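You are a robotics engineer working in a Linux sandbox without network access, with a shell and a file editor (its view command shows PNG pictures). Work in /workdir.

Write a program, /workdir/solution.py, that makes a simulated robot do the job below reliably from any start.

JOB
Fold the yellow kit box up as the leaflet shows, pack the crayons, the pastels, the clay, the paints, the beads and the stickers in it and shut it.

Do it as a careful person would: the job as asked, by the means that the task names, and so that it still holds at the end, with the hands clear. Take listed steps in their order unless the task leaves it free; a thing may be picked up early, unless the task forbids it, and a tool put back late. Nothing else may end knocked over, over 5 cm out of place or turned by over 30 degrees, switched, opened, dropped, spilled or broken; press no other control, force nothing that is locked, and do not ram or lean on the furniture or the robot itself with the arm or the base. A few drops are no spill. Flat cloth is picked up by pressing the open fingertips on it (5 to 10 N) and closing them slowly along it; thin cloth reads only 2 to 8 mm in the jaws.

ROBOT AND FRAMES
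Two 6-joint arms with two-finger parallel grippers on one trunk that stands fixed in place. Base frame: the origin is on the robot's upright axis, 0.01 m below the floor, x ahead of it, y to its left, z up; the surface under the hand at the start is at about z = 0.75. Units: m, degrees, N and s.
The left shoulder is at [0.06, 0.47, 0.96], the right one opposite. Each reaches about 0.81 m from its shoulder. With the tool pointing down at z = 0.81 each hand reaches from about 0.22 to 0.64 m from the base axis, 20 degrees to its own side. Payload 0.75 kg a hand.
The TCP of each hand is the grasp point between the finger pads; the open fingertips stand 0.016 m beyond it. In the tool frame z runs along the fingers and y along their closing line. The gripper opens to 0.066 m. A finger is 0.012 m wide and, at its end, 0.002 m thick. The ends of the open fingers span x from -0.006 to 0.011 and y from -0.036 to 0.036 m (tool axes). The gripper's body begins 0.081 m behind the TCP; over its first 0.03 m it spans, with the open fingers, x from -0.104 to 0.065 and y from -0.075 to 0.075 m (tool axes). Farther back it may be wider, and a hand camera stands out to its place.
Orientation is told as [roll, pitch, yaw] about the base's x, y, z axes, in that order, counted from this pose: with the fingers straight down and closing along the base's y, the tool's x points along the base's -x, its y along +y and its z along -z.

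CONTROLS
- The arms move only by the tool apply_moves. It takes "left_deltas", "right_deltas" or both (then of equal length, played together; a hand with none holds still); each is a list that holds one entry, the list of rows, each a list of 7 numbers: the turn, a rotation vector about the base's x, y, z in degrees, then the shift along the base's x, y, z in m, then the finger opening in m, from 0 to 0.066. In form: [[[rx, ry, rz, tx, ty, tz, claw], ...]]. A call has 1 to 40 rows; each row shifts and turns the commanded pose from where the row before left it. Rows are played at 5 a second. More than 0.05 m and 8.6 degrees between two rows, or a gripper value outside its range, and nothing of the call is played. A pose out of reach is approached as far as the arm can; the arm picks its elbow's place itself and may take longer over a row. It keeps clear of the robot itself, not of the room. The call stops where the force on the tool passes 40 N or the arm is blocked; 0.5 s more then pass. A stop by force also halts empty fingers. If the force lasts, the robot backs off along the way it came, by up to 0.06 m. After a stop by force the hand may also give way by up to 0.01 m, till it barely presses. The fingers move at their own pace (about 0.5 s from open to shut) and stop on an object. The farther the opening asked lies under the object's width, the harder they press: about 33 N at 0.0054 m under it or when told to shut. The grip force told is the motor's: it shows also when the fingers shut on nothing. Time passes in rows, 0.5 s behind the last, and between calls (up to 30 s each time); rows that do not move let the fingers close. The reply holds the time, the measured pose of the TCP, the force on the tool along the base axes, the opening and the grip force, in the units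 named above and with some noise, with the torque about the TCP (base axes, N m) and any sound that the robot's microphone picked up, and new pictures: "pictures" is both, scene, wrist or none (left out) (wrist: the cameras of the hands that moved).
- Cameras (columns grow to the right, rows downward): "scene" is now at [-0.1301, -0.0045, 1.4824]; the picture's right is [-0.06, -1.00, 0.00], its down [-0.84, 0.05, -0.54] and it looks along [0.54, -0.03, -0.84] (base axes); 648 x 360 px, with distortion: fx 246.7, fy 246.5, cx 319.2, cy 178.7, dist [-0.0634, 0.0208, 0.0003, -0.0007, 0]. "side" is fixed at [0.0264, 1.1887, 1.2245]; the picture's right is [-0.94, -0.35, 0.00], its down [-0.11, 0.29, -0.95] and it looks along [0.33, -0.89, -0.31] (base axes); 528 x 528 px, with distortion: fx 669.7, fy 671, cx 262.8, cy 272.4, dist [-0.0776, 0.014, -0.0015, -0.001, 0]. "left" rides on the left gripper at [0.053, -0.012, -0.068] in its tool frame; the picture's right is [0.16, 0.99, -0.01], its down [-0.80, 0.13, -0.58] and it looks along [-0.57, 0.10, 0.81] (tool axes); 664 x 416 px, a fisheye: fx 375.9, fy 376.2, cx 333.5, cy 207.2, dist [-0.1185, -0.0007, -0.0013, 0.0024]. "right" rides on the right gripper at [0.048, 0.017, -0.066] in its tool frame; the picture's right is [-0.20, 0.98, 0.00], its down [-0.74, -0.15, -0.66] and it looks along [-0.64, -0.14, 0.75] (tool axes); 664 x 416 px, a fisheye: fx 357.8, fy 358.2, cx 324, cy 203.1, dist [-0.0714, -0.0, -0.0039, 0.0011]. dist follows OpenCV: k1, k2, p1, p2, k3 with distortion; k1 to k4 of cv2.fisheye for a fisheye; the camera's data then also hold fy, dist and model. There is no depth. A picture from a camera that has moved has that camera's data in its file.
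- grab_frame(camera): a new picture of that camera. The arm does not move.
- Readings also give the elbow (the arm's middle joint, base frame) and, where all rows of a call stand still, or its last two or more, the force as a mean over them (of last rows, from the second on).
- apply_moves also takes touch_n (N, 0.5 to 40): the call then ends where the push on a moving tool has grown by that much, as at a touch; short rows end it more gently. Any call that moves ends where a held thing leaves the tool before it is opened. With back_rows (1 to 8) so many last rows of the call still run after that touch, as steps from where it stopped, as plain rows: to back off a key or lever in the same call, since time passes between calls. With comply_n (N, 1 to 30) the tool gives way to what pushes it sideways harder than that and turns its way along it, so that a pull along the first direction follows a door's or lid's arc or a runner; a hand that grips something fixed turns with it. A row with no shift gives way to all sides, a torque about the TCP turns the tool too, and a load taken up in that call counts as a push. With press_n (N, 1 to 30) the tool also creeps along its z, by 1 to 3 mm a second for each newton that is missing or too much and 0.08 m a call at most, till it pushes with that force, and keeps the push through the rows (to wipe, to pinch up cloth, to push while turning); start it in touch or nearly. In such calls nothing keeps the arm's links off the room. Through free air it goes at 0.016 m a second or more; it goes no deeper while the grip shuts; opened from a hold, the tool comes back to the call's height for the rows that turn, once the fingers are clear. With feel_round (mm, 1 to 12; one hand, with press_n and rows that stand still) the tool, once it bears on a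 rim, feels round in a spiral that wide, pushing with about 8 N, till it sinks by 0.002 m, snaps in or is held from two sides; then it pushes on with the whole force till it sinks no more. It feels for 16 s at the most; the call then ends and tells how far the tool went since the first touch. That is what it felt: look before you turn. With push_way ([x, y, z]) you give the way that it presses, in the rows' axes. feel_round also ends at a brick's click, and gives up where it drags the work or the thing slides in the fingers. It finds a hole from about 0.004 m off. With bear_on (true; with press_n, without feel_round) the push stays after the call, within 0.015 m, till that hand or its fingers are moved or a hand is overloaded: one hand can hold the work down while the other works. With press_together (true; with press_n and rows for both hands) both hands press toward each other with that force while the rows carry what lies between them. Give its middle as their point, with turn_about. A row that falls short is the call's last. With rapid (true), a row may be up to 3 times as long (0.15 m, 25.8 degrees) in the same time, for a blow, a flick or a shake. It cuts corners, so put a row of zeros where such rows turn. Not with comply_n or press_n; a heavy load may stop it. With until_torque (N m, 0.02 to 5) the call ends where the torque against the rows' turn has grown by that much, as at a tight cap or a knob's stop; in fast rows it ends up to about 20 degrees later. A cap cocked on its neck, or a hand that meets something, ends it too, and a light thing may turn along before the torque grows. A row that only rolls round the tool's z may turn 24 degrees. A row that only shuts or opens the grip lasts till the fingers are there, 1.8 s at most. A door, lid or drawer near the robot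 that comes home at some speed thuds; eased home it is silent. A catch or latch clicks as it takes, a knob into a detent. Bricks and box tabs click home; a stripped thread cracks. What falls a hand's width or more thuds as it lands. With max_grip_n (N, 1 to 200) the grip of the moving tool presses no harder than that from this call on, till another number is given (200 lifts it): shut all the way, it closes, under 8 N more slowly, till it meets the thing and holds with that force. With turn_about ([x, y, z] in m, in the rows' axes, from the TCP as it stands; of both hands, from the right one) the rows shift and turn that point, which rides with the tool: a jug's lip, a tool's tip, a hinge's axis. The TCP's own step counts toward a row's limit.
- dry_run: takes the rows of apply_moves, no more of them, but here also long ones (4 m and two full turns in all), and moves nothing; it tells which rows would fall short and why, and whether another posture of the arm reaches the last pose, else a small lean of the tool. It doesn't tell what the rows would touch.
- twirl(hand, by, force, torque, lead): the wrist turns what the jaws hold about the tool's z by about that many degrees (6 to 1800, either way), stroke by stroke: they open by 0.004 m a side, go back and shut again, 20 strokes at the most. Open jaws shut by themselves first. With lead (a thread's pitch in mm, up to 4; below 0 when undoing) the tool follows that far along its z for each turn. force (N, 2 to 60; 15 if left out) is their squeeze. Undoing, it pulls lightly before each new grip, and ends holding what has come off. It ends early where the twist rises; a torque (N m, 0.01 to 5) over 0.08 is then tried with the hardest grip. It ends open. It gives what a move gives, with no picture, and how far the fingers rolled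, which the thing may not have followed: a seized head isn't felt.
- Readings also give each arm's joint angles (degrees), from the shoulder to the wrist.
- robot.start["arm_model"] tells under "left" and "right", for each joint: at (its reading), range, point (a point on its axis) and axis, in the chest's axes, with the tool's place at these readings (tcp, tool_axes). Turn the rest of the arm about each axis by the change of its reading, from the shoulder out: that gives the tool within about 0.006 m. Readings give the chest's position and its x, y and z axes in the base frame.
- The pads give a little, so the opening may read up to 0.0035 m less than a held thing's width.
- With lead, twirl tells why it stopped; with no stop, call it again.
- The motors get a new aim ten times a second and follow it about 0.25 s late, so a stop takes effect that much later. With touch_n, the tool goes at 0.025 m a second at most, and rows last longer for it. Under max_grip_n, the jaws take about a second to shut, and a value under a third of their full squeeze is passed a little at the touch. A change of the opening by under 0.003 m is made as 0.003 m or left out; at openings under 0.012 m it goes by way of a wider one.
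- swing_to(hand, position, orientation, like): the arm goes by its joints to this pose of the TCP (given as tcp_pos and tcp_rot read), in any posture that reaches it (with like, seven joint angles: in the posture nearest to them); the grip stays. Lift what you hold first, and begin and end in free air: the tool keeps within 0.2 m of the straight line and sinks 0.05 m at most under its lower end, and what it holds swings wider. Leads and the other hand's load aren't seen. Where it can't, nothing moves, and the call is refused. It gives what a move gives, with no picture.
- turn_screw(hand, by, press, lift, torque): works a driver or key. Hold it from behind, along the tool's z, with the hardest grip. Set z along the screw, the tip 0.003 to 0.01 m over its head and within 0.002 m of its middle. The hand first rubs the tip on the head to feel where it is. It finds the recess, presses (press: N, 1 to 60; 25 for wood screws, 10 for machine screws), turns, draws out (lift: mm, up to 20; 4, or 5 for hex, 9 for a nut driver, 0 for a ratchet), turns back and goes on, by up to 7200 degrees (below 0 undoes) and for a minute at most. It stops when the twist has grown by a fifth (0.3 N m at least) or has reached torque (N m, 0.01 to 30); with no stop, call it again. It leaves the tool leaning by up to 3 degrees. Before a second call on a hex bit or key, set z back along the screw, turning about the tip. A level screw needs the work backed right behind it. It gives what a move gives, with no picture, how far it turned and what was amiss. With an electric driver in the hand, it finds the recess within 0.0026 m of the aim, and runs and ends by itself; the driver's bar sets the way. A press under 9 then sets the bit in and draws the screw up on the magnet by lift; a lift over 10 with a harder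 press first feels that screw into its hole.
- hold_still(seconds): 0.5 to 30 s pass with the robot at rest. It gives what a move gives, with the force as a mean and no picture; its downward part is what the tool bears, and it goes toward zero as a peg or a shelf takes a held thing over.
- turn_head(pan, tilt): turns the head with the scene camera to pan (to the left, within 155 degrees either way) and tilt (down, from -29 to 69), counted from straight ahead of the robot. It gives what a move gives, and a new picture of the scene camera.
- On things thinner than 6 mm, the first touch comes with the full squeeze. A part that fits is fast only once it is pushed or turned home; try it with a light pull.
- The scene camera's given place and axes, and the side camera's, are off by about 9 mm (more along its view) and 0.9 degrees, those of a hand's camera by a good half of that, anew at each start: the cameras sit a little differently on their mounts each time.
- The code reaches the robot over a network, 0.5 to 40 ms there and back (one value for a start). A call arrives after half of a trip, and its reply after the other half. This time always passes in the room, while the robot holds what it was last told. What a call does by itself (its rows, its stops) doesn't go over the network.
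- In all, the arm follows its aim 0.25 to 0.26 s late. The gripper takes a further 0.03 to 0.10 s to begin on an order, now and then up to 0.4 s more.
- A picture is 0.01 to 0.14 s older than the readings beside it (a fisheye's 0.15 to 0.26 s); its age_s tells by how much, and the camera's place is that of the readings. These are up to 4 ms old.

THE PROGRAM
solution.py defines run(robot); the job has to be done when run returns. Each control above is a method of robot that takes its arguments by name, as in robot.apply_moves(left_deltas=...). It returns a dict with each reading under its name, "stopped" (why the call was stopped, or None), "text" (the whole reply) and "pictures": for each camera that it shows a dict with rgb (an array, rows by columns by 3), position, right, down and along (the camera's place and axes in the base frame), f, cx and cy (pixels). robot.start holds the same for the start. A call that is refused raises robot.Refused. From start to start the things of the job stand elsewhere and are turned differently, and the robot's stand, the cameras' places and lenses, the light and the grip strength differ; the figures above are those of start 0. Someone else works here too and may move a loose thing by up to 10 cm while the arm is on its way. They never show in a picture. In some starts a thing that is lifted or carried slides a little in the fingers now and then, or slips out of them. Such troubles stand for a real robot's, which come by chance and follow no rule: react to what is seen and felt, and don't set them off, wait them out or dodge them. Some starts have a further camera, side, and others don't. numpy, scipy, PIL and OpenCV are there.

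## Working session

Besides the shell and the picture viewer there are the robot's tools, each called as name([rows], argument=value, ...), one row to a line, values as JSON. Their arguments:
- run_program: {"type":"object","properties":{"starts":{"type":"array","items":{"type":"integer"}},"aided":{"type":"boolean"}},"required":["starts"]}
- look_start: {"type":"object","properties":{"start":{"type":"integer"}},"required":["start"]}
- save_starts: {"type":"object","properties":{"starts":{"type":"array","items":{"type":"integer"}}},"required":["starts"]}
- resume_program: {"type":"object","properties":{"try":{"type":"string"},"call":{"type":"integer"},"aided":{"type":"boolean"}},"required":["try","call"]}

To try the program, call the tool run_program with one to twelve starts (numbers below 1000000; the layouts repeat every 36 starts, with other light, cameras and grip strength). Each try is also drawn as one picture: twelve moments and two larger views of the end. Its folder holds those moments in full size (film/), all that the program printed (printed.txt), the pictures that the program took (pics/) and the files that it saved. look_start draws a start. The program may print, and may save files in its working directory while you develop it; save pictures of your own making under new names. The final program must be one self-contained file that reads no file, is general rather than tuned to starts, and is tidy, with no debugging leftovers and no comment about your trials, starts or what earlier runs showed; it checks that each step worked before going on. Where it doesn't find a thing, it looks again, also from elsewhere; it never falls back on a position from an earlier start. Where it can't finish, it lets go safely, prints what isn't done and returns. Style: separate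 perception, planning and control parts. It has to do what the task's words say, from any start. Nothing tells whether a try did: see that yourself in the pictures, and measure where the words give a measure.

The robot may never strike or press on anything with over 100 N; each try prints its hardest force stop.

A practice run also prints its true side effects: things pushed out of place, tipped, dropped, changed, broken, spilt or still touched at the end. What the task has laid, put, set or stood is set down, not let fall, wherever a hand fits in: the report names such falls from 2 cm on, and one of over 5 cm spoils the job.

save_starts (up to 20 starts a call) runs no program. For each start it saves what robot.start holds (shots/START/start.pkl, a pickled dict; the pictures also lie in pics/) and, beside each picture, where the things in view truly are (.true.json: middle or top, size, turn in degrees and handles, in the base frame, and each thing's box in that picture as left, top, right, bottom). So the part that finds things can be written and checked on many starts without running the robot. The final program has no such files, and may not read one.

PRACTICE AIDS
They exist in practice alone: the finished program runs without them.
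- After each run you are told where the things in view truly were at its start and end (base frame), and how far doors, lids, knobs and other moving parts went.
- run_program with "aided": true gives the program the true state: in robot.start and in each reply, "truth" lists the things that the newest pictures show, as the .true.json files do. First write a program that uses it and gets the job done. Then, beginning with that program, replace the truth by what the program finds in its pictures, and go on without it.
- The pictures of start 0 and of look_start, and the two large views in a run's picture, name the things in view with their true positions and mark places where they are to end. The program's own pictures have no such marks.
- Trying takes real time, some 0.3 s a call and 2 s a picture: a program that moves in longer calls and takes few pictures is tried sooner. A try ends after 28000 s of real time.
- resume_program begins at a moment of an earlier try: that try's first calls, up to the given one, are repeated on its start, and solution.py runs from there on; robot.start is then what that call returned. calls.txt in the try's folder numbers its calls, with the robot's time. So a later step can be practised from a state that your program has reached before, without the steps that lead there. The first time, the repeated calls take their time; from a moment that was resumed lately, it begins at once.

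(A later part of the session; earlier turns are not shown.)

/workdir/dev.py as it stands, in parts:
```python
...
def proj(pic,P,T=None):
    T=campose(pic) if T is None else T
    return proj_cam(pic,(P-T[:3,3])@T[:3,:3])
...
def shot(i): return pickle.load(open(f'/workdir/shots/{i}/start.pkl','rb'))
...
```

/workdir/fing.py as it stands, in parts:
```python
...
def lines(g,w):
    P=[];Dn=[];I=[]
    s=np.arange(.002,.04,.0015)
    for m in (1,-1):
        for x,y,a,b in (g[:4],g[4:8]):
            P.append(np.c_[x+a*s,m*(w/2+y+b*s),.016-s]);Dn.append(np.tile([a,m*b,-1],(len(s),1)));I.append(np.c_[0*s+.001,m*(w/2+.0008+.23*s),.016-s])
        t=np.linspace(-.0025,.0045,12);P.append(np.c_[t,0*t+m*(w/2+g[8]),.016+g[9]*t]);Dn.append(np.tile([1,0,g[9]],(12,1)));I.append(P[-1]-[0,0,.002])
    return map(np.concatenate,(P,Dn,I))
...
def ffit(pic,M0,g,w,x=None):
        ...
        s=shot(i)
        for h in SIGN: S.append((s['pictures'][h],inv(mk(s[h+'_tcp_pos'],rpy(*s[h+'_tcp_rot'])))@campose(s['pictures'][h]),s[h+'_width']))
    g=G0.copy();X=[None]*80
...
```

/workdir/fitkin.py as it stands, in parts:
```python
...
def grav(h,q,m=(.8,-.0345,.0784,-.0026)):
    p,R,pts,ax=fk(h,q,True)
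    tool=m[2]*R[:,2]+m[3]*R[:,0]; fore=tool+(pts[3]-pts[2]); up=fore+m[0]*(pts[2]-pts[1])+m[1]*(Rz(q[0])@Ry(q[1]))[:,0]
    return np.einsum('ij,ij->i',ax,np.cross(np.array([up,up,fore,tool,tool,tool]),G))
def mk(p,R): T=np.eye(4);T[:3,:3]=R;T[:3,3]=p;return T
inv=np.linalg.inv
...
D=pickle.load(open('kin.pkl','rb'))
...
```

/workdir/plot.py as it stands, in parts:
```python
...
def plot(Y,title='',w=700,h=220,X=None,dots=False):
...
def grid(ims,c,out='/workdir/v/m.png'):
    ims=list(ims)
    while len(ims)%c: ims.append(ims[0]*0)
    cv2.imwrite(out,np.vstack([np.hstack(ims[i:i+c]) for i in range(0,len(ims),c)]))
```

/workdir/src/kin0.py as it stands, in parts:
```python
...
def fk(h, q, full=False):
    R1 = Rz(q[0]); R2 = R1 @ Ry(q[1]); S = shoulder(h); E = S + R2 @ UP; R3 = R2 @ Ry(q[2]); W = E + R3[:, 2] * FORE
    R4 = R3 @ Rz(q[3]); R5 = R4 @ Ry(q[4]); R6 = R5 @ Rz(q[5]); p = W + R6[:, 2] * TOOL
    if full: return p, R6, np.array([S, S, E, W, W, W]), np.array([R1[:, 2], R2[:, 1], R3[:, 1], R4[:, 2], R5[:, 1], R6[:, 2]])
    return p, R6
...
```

View /workdir/v/m.png

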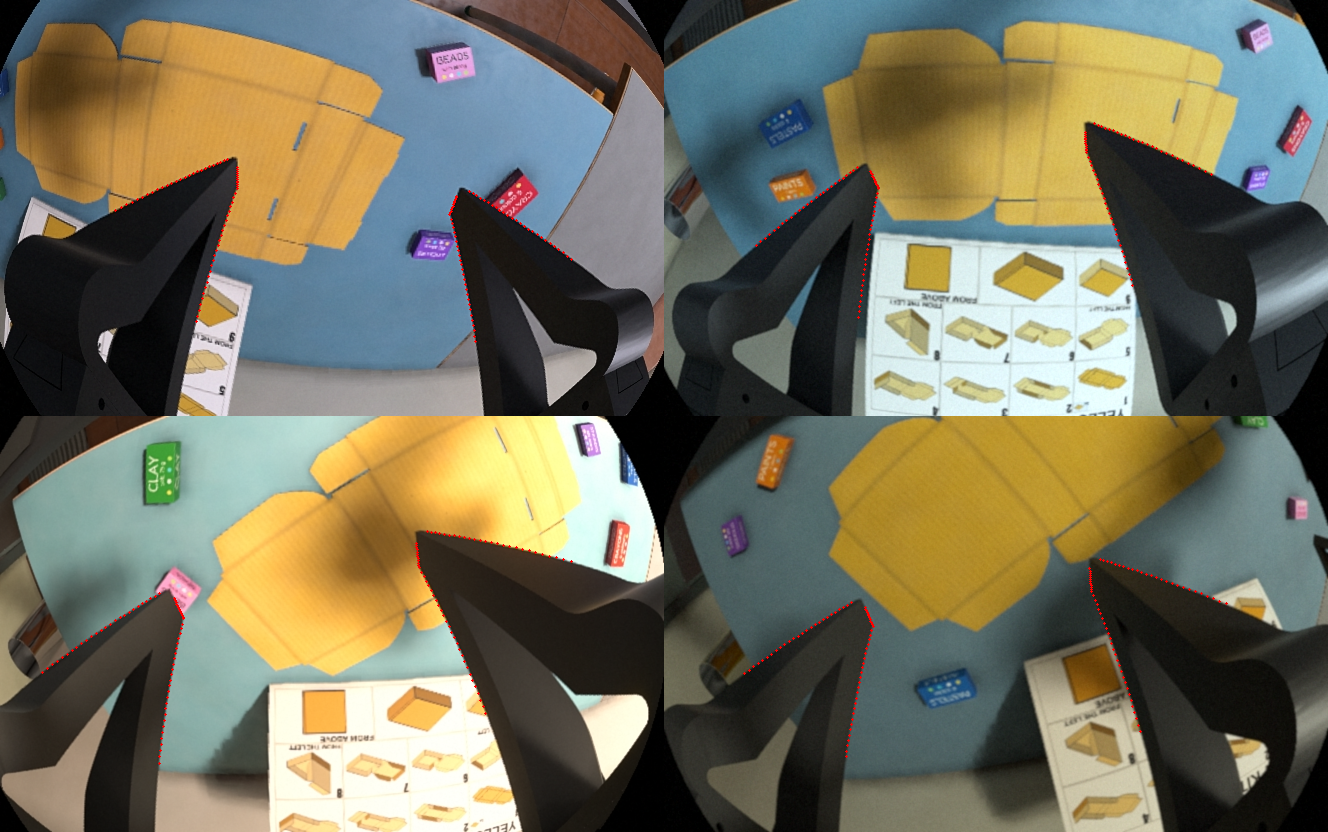

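```bash
cd /workdir; cat > fitkin2.py <<'E'
from fing import *
from plot import *
g=np.array([7.64e-3,1.74e-3,.2039,.4266,-2.18e-3,-.06e-3,-.356,.0974,0,.0174])
FM={}
for (i,h),V in D.items():
    s=shot(i);x,good,uv,n,r=ffit(s['pictures'][h],V[0]['M'],g,s[h+'_width']);FM[i,h]=(next(lines(g,s[h+'_width']))[good],uv,n,x)
def go(on,show=True):
  print('---',on);ims=[]
  for (i,h),V in D.items():
    M=V[0]['M'];pic0=V[0]['pic'];FP,fuv,fn,fx=FM[i,h];tq=[grav(h,v['q']) for v in V]
    def pose(x,k):
        v=V[k];t=tq[k]; q=v['q']+np.radians(x[:6]+x[12:18]*t+x[18:24]*np.tanh(t/.003)*[0,0,0,1,1,1]+x[24:30]*np.clip(v['dq']/.03,-1,1))
        return se3(x[30:36]*U)@inv(v['B'])@mk(*fk(h,q))@se3(x[42:48]*U)@M@se3(x[6:12]*U)
    pr=np.repeat([.2,.1]+[.2 if k in on else 1e3 for k in 'cbd']+[.2 if 'B' in on else 3]+[.2 if k in on else 1e3 for k in 'fT'],6);pr[6:9]=4
    if 'B' not in on: pr[30:33]=300
    def cam(x): return dict(pic0,f=pic0['f']+x[36],fy=pic0['fy']+x[36],cx=pic0['cx']+x[37],cy=pic0['cy']+x[38])
    def res(x):
        pic=cam(x)
        return np.concatenate([((proj(pic,v['P'][::3],pose(x,k))-v['uv'][::3])*v['n'][::3]).sum(1) for k,v in enumerate(V)]+[((proj(pic,FP,M@se3(x[6:12]*U))-fuv)*fn).sum(1)*2,x*pr])
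    s=least_squares(res,np.zeros(48),x_scale='jac',max_nfev=8);x=s.x;E=[]
    for k,v in enumerate(V):
        T=pose(x,k);E.append(least_squares(lambda d:((proj(cam(x),v['P']-d*1e-3,T)-v['uv'])*v['n']).sum(1),np.zeros(3)).x)
    print(i,h,'rms px %.2f'%np.sqrt(np.mean(s.fun**2)),'shift',np.std(E,0));ims.append(plot(E,h))
    if show:
        print('     ',*[f'{n}{x[6*k:6*k+6]}' for k,n in enumerate(['q','cam','c','b','d','B','f','T']) if k<2 or n in on])
  grid(ims,2)
go('');go('c');go('cbd');go('cf');go('cT');go('cbdBfT',0)
E
time python3 fitkin2.py
```

```text
--- 
0 left rms px 9.16 shift [ 5.32 10.31  9.50]
      q[0.08 0.02 0.03 0.42 0.06 0.32] cam[ 0.21 -0.11  0.23 -0.39 -0.70 -1.55]
0 right rms px 13.09 shift [9.33 8.36 8.07]
      q[ 0.08 -0.05 -0.07  0.25 -0.21 -0.05] cam[ 0.19 -0.05  0.11 -0.36 -0.90 -2.16]
1 left rms px 10.40 shift [6.49 9.55 5.32]
      q[ 0.02 -0.05 -0.11  0.05 -0.29 -0.33] cam[-0.03  0.34 -0.14  1.23  0.19  0.41]
1 right rms px 4.43 shift [3.62 5.36 3.58]
      q[-0.11  0.16  0.15  0.12  0.31  0.45] cam[ 0.19  0.03  0.19  0.21 -0.79  1.02]
--- c
0 left rms px 9.12 shift [ 5.30 10.23  9.50]
      q[0.09 0.01 0.02 0.42 0.05 0.32] cam[ 0.20 -0.11  0.22 -0.39 -0.69 -1.55] c[-0.00  0.03  0.06  1.49  2.73 -5.70]
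0 right rms px 12.91 shift [9.24 8.25 7.81]
      q[ 0.08 -0.05 -0.06  0.24 -0.18 -0.04] cam[ 0.19 -0.05  0.11 -0.35 -0.88 -2.07] c[-0.00 -0.12 -0.23  5.93  1.17 32.25]
1 left rms px 10.23 shift [6.21 9.35 5.03]
      q[ 0.02 -0.03 -0.09  0.05 -0.26 -0.32] cam[-0.02  0.33 -0.14  1.20  0.18  0.43] c[ 0.00 -0.07 -0.32  5.92 -4.35  7.25]
1 right rms px 4.17 shift [3.44 4.92 3.32]
      q[-0.11  0.12  0.11  0.13  0.27  0.48] cam[ 0.16  0.03  0.18  0.21 -0.76  0.92] c[ -0.00   0.31   0.42  -4.99   0.61 -20.03]
--- cbd
0 left rms px 9.08 shift [ 5.33 10.21  9.49]
      q[0.09 0.01 0.01 0.42 0.05 0.31] cam[ 0.20 -0.11  0.22 -0.38 -0.69 -1.53] c[-0.00  0.03  0.05  1.45  2.48 -5.04] b[-0.00 -0.00 -0.00 -0.01  0.06 -0.15] d[-0.03 -0.00 -0.00 -0.08 -0.02  0.07]
0 right rms px 12.70 shift [9.11 8.36 7.38]
      q[ 0.08 -0.05 -0.06  0.23 -0.17 -0.04] cam[ 0.18 -0.05  0.10 -0.34 -0.85 -1.99] c[-0.00 -0.12 -0.22  4.80  0.77 26.04] b[-0.00 -0.00 -0.00  0.09  0.04  1.09] d[ 0.05 -0.07  0.05 -0.05  0.05 -0.02]
1 left rms px 10.15 shift [6.09 9.26 4.95]
      q[ 0.02 -0.03 -0.09  0.05 -0.25 -0.32] cam[-0.03  0.32 -0.15  1.19  0.18  0.44] c[-0.00 -0.07 -0.31  5.16 -3.82  6.24] b[-0.00  0.00 -0.00  0.08 -0.11  0.33] d[ 0.03 -0.00 -0.01 -0.05 -0.00 -0.04]
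1 right rms px 3.99 shift [3.37 4.86 3.03]
      q[-0.11  0.12  0.11  0.12  0.25  0.43] cam[ 0.15  0.04  0.18  0.22 -0.75  0.89] c[  0.00   0.30   0.43  -3.42   1.09 -11.80] b[-0.00  0.00  0.00 -0.07 -0.00 -0.80] d[-0.07  0.03 -0.05  0.09  0.03 -0.09]
--- cf
0 left rms px 8.94 shift [5.13 9.77 9.37]
      q[0.08 0.01 0.02 0.41 0.05 0.30] cam[ 0.18 -0.09  0.23 -0.35 -0.62 -1.41] c[ 0.00  0.03  0.05  1.37  2.65 -5.92] f[-1.07  0.46  1.04 -0.00  0.00 -0.00]
0 right rms px 12.52 shift [8.49 7.40 7.66]
      q[ 0.07 -0.04 -0.06  0.22 -0.18 -0.05] cam[ 0.16 -0.04  0.10 -0.32 -0.78 -1.81] c[-0.00 -0.11 -0.22  5.66  0.83 28.95] f[-2.50  0.24  0.95  0.00 -0.00  0.00]
1 left rms px 9.90 shift [5.87 9.73 5.09]
      q[ 0.02 -0.03 -0.09  0.05 -0.25 -0.29] cam[-0.02  0.29 -0.16  1.08  0.17  0.41] c[ 0.00 -0.07 -0.30  5.55 -4.31  7.31] f[ 0.06 -1.48 -0.11  0.00 -0.00 -0.00]
1 right rms px 4.03 shift [3.19 4.76 3.38]
      q[-0.11  0.10  0.10  0.13  0.27  0.48] cam[ 0.13  0.02  0.17  0.19 -0.71  0.72] c[ -0.00   0.27   0.40  -4.93   0.48 -20.34] f[ 1.57 -0.15  0.75 -0.00 -0.00  0.00]
--- cT
0 left rms px 9.02 shift [5.12 9.81 9.27]
      q[0.09 0.01 0.01 0.41 0.05 0.27] cam[ 0.18 -0.10  0.21 -0.38 -0.67 -1.53] c[ 0.00  0.02  0.04  1.32  2.69 -6.78] T[ 0.01  0.15  0.27  0.64 -0.33  0.04]
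0 right rms px 12.82 shift [8.89 7.86 7.67]
      q[ 0.08 -0.05 -0.07  0.23 -0.18 -0.03] cam[ 0.18 -0.06  0.10 -0.35 -0.86 -2.02] c[-0.00 -0.12 -0.24  5.84  0.93 30.79] T[-0.06  0.04 -0.03  0.94  0.31 -0.49]
1 left rms px 10.12 shift [5.69 9.29 4.90]
      q[ 0.01 -0.03 -0.09  0.05 -0.26 -0.27] cam[-0.03  0.31 -0.16  1.17  0.19  0.44] c[-0.00 -0.07 -0.32  5.58 -4.36  7.74] T[-0.08  0.05 -0.27  0.53  0.71  0.12]
1 right rms px 4.02 shift [3.18 4.66 3.24]
      q[-0.10  0.10  0.10  0.12  0.27  0.37] cam[ 0.14  0.03  0.12  0.20 -0.73  0.80] c[ -0.00   0.28   0.41  -4.79   0.23 -19.11] T[-0.05  0.00  0.37 -0.31  0.21  1.30]
--- cbdBfT
0 left rms px 8.47 shift [4.76 9.09 8.65]
0 right rms px 12.15 shift [8.03 7.05 7.04]
1 left rms px 9.66 shift [5.31 9.66 4.62]
1 right rms px 3.61 shift [2.90 4.25 2.95]
real	0m31.848s
user	0m47.362s
sys	0m0.160s
```

```bash
cd /workdir; python3 - <<'E'
s=open('fitkin2.py').read()
s=s.replace("s=least_squares(res,np.zeros(48),x_scale='jac',max_nfev=8);x=s.x;E=[]","""x=np.zeros(48);E=[]
    for _ in range(3):
        f0=res(x);J=np.stack([(res(x+d)-f0)/1e-4 for d in np.eye(48)*1e-4],1);x=x-np.linalg.lstsq(J,f0)[0]""").replace("s.fun","res(x)")
s=s.replace("go('');go('c');go('cbd');go('cf');go('cT');go('cbdBfT',0)","go('');go('c',0);go('cbd');go('cf',0);go('cT',0);go('cB',0);go('cbdBfT',0)")
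open('fitkin2.py','w').write(s)
E
OMP_NUM_THREADS=1 python3 fitkin2.py
```

```text
--- 
0 left rms px 0.92 shift [0.75 1.58 0.69]
      q[-1.22  0.20 -0.45  3.69  0.63 -1.08] cam[-0.10 -0.08  0.46 -1.57 -1.89 -7.66]
0 right rms px 1.38 shift [1.43 1.25 1.24]
      q[-0.77  0.14  0.24  2.02 -2.65 -2.00] cam[  0.55  -0.27   0.27  -4.15  -3.40 -10.12]
1 left rms px 1.16 shift [1.25 2.58 1.00]
      q[-0.77 -0.09  0.17  1.53 -2.45 -1.52] cam[ 0.58  0.12 -0.35  6.68  1.11  2.50]
1 right rms px 1.16 shift [0.89 1.36 1.17]
      q[-0.69  0.77 -0.36  0.90  1.30  1.11] cam[-0.32  0.46 -0.22 -0.48 -3.90  5.22]
--- c
0 left rms px 0.89 shift [0.71 1.60 0.59]
0 right rms px 1.29 shift [1.48 1.28 0.98]
1 left rms px 1.15 shift [1.24 2.53 1.00]
1 right rms px 1.11 shift [0.88 1.37 1.08]
--- cbd
0 left rms px 0.88 shift [0.70 1.62 0.64]
      q[-1.19  0.95 -1.23  3.72  0.67 -1.09] cam[-0.11 -0.09  0.46 -1.54 -1.90 -7.69] c[-0.00 -1.02  1.62 -2.54  0.94 -0.07] b[ 0.00 -0.00  0.00  0.02 -0.10  0.02] d[ 0.01 -0.00 -0.01  0.00  0.01  0.05]
0 right rms px 1.25 shift [1.37 1.29 0.99]
      q[-0.80 -1.83  1.87  2.04 -2.70 -2.10] cam[ 0.59 -0.32  0.28 -4.04 -3.38 -9.94] c[ 0.00  2.90 -3.20  0.87  5.79 -0.04] b[-0.00  0.00  0.00  0.06 -0.02  0.64] d[0.01 0.02 0.03 0.05 0.03 0.05]
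1 left rms px 1.09 shift [1.18 2.77 1.11]
      q[-0.82 -0.06 -0.26  1.57 -2.47 -1.58] cam[ 0.54  0.13 -0.36  6.65  1.05  2.54] c[ 0.00 -0.22  1.93  1.37 -2.75  0.08] b[ 0.00  0.00 -0.00  0.03 -0.04 -0.02] d[-0.03 -0.01  0.00 -0.03 -0.03  0.18]
1 right rms px 1.07 shift [0.93 1.33 1.09]
      q[-0.69 -0.14 -0.07  0.88  1.19  1.05] cam[-0.34  0.41 -0.20 -0.39 -3.92  5.20] c[-0.00  1.36  0.04 -0.72  6.88  0.00] b[-0.00 -0.00  0.00 -0.03 -0.05  0.20] d[-0.03  0.02  0.05  0.01  0.07 -0.09]
--- cf
0 left rms px 0.85 shift [0.65 1.66 0.65]
0 right rms px 1.26 shift [1.45 1.30 0.97]
1 left rms px 1.11 shift [1.28 2.56 1.09]
1 right rms px 1.10 shift [0.93 1.38 1.04]
--- cT
0 left rms px 0.86 shift [0.69 1.70 0.65]
0 right rms px 1.18 shift [1.27 1.13 0.84]
1 left rms px 1.12 shift [1.24 2.72 1.08]
1 right rms px 1.04 shift [0.91 1.31 1.05]
--- cB
0 left rms px 0.83 shift [0.65 1.62 0.63]
0 right rms px 1.03 shift [1.02 1.03 0.87]
1 left rms px 1.02 shift [1.07 2.50 1.09]
1 right rms px 0.72 shift [0.64 1.22 0.64]
--- cbdBfT
0 left rms px 0.78 shift [0.58 1.67 0.64]
0 right rms px 0.91 shift [0.89 0.93 0.82]
1 left rms px 0.94 shift [0.97 2.67 1.13]
1 right rms px 0.67 shift [0.70 1.17 0.59]
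```

```bash
cd /workdir; python3 - <<'E'
s=open('fitkin2.py').read()
s=s.replace("x[18:24]*np.tanh(t/.003)*[0,0,0,1,1,1]","x[18:24]*(v['q']-V[5]['q'])")
s=s.replace("go('');go('c',0);go('cbd');go('cf',0);go('cT',0);go('cB',0);go('cbdBfT',0)","go('Bb');go('B')")
open('fitkin2.py','w').write(s)
E
OMP_NUM_THREADS=1 python3 fitkin2.py
```

```text
--- Bb
0 left rms px 0.83 shift [0.62 1.65 0.62]
      q[-1.25  0.87 -0.46  3.63  0.66 -1.21] cam[-0.11 -0.11  0.46 -1.50 -1.89 -7.65] b[ 0.17 -0.19 -0.08 -0.10 -0.03 -0.02] B[ 0.44  0.85 -0.13 -2.40  1.79  4.25]
0 right rms px 1.01 shift [1.02 1.07 0.82]
      q[-0.25 -0.20  0.18  2.06 -2.66 -2.21] cam[ 0.63 -0.31  0.28 -4.05 -3.42 -9.73] b[-0.19  0.38  0.12  0.07 -0.10  0.04] B[ 0.49  0.30 -0.87  3.53  5.60 -0.02]
1 left rms px 1.01 shift [1.10 2.45 1.06]
      q[-1.16  0.38  0.33  1.60 -2.72 -1.30] cam[ 0.58  0.14 -0.33  6.65  1.12  2.53] b[-0.15 -0.58 -0.45 -0.25 -0.32  0.02] B[ 0.55  0.28  0.71  1.37 -2.12  3.52]
1 right rms px 0.71 shift [0.63 1.30 0.64]
      q[-0.82  0.65 -0.27  1.14  1.08  1.48] cam[-0.31  0.48 -0.21 -0.51 -3.95  5.37] b[-0.38 -0.02  0.09  0.18  0.09 -0.01] B[ 0.67  0.58  0.38 -0.54 -0.38  3.00]
--- B
0 left rms px 0.85 shift [0.69 1.70 0.69]
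      q[-1.19  0.36 -0.35  3.66  0.65 -1.18] cam[-0.11 -0.09  0.46 -1.54 -1.87 -7.70] B[ 0.16  0.49 -0.12 -1.57  1.20 -0.81]
0 right rms px 1.07 shift [1.09 0.93 0.95]
      q[-0.21  0.53  0.06  2.06 -2.72 -2.14] cam[ 0.62 -0.31  0.27 -4.06 -3.45 -9.68] B[ 0.03  0.59 -0.81  2.80  4.32  7.17]
1 left rms px 1.04 shift [1.06 2.67 1.03]
      q[-1.15 -0.16  0.04  1.57 -2.35 -1.27] cam[ 0.57  0.13 -0.34  6.67  1.11  2.50] B[ 0.03  0.09  0.70  1.92 -3.14 -3.82]
1 right rms px 0.74 shift [0.68 1.24 0.63]
      q[-0.77  0.58  0.18  1.20  1.14  1.49] cam[-0.30  0.48 -0.22 -0.52 -3.97  5.46] B[ 0.46  0.83  0.42 -2.98 -2.51  5.22]
```

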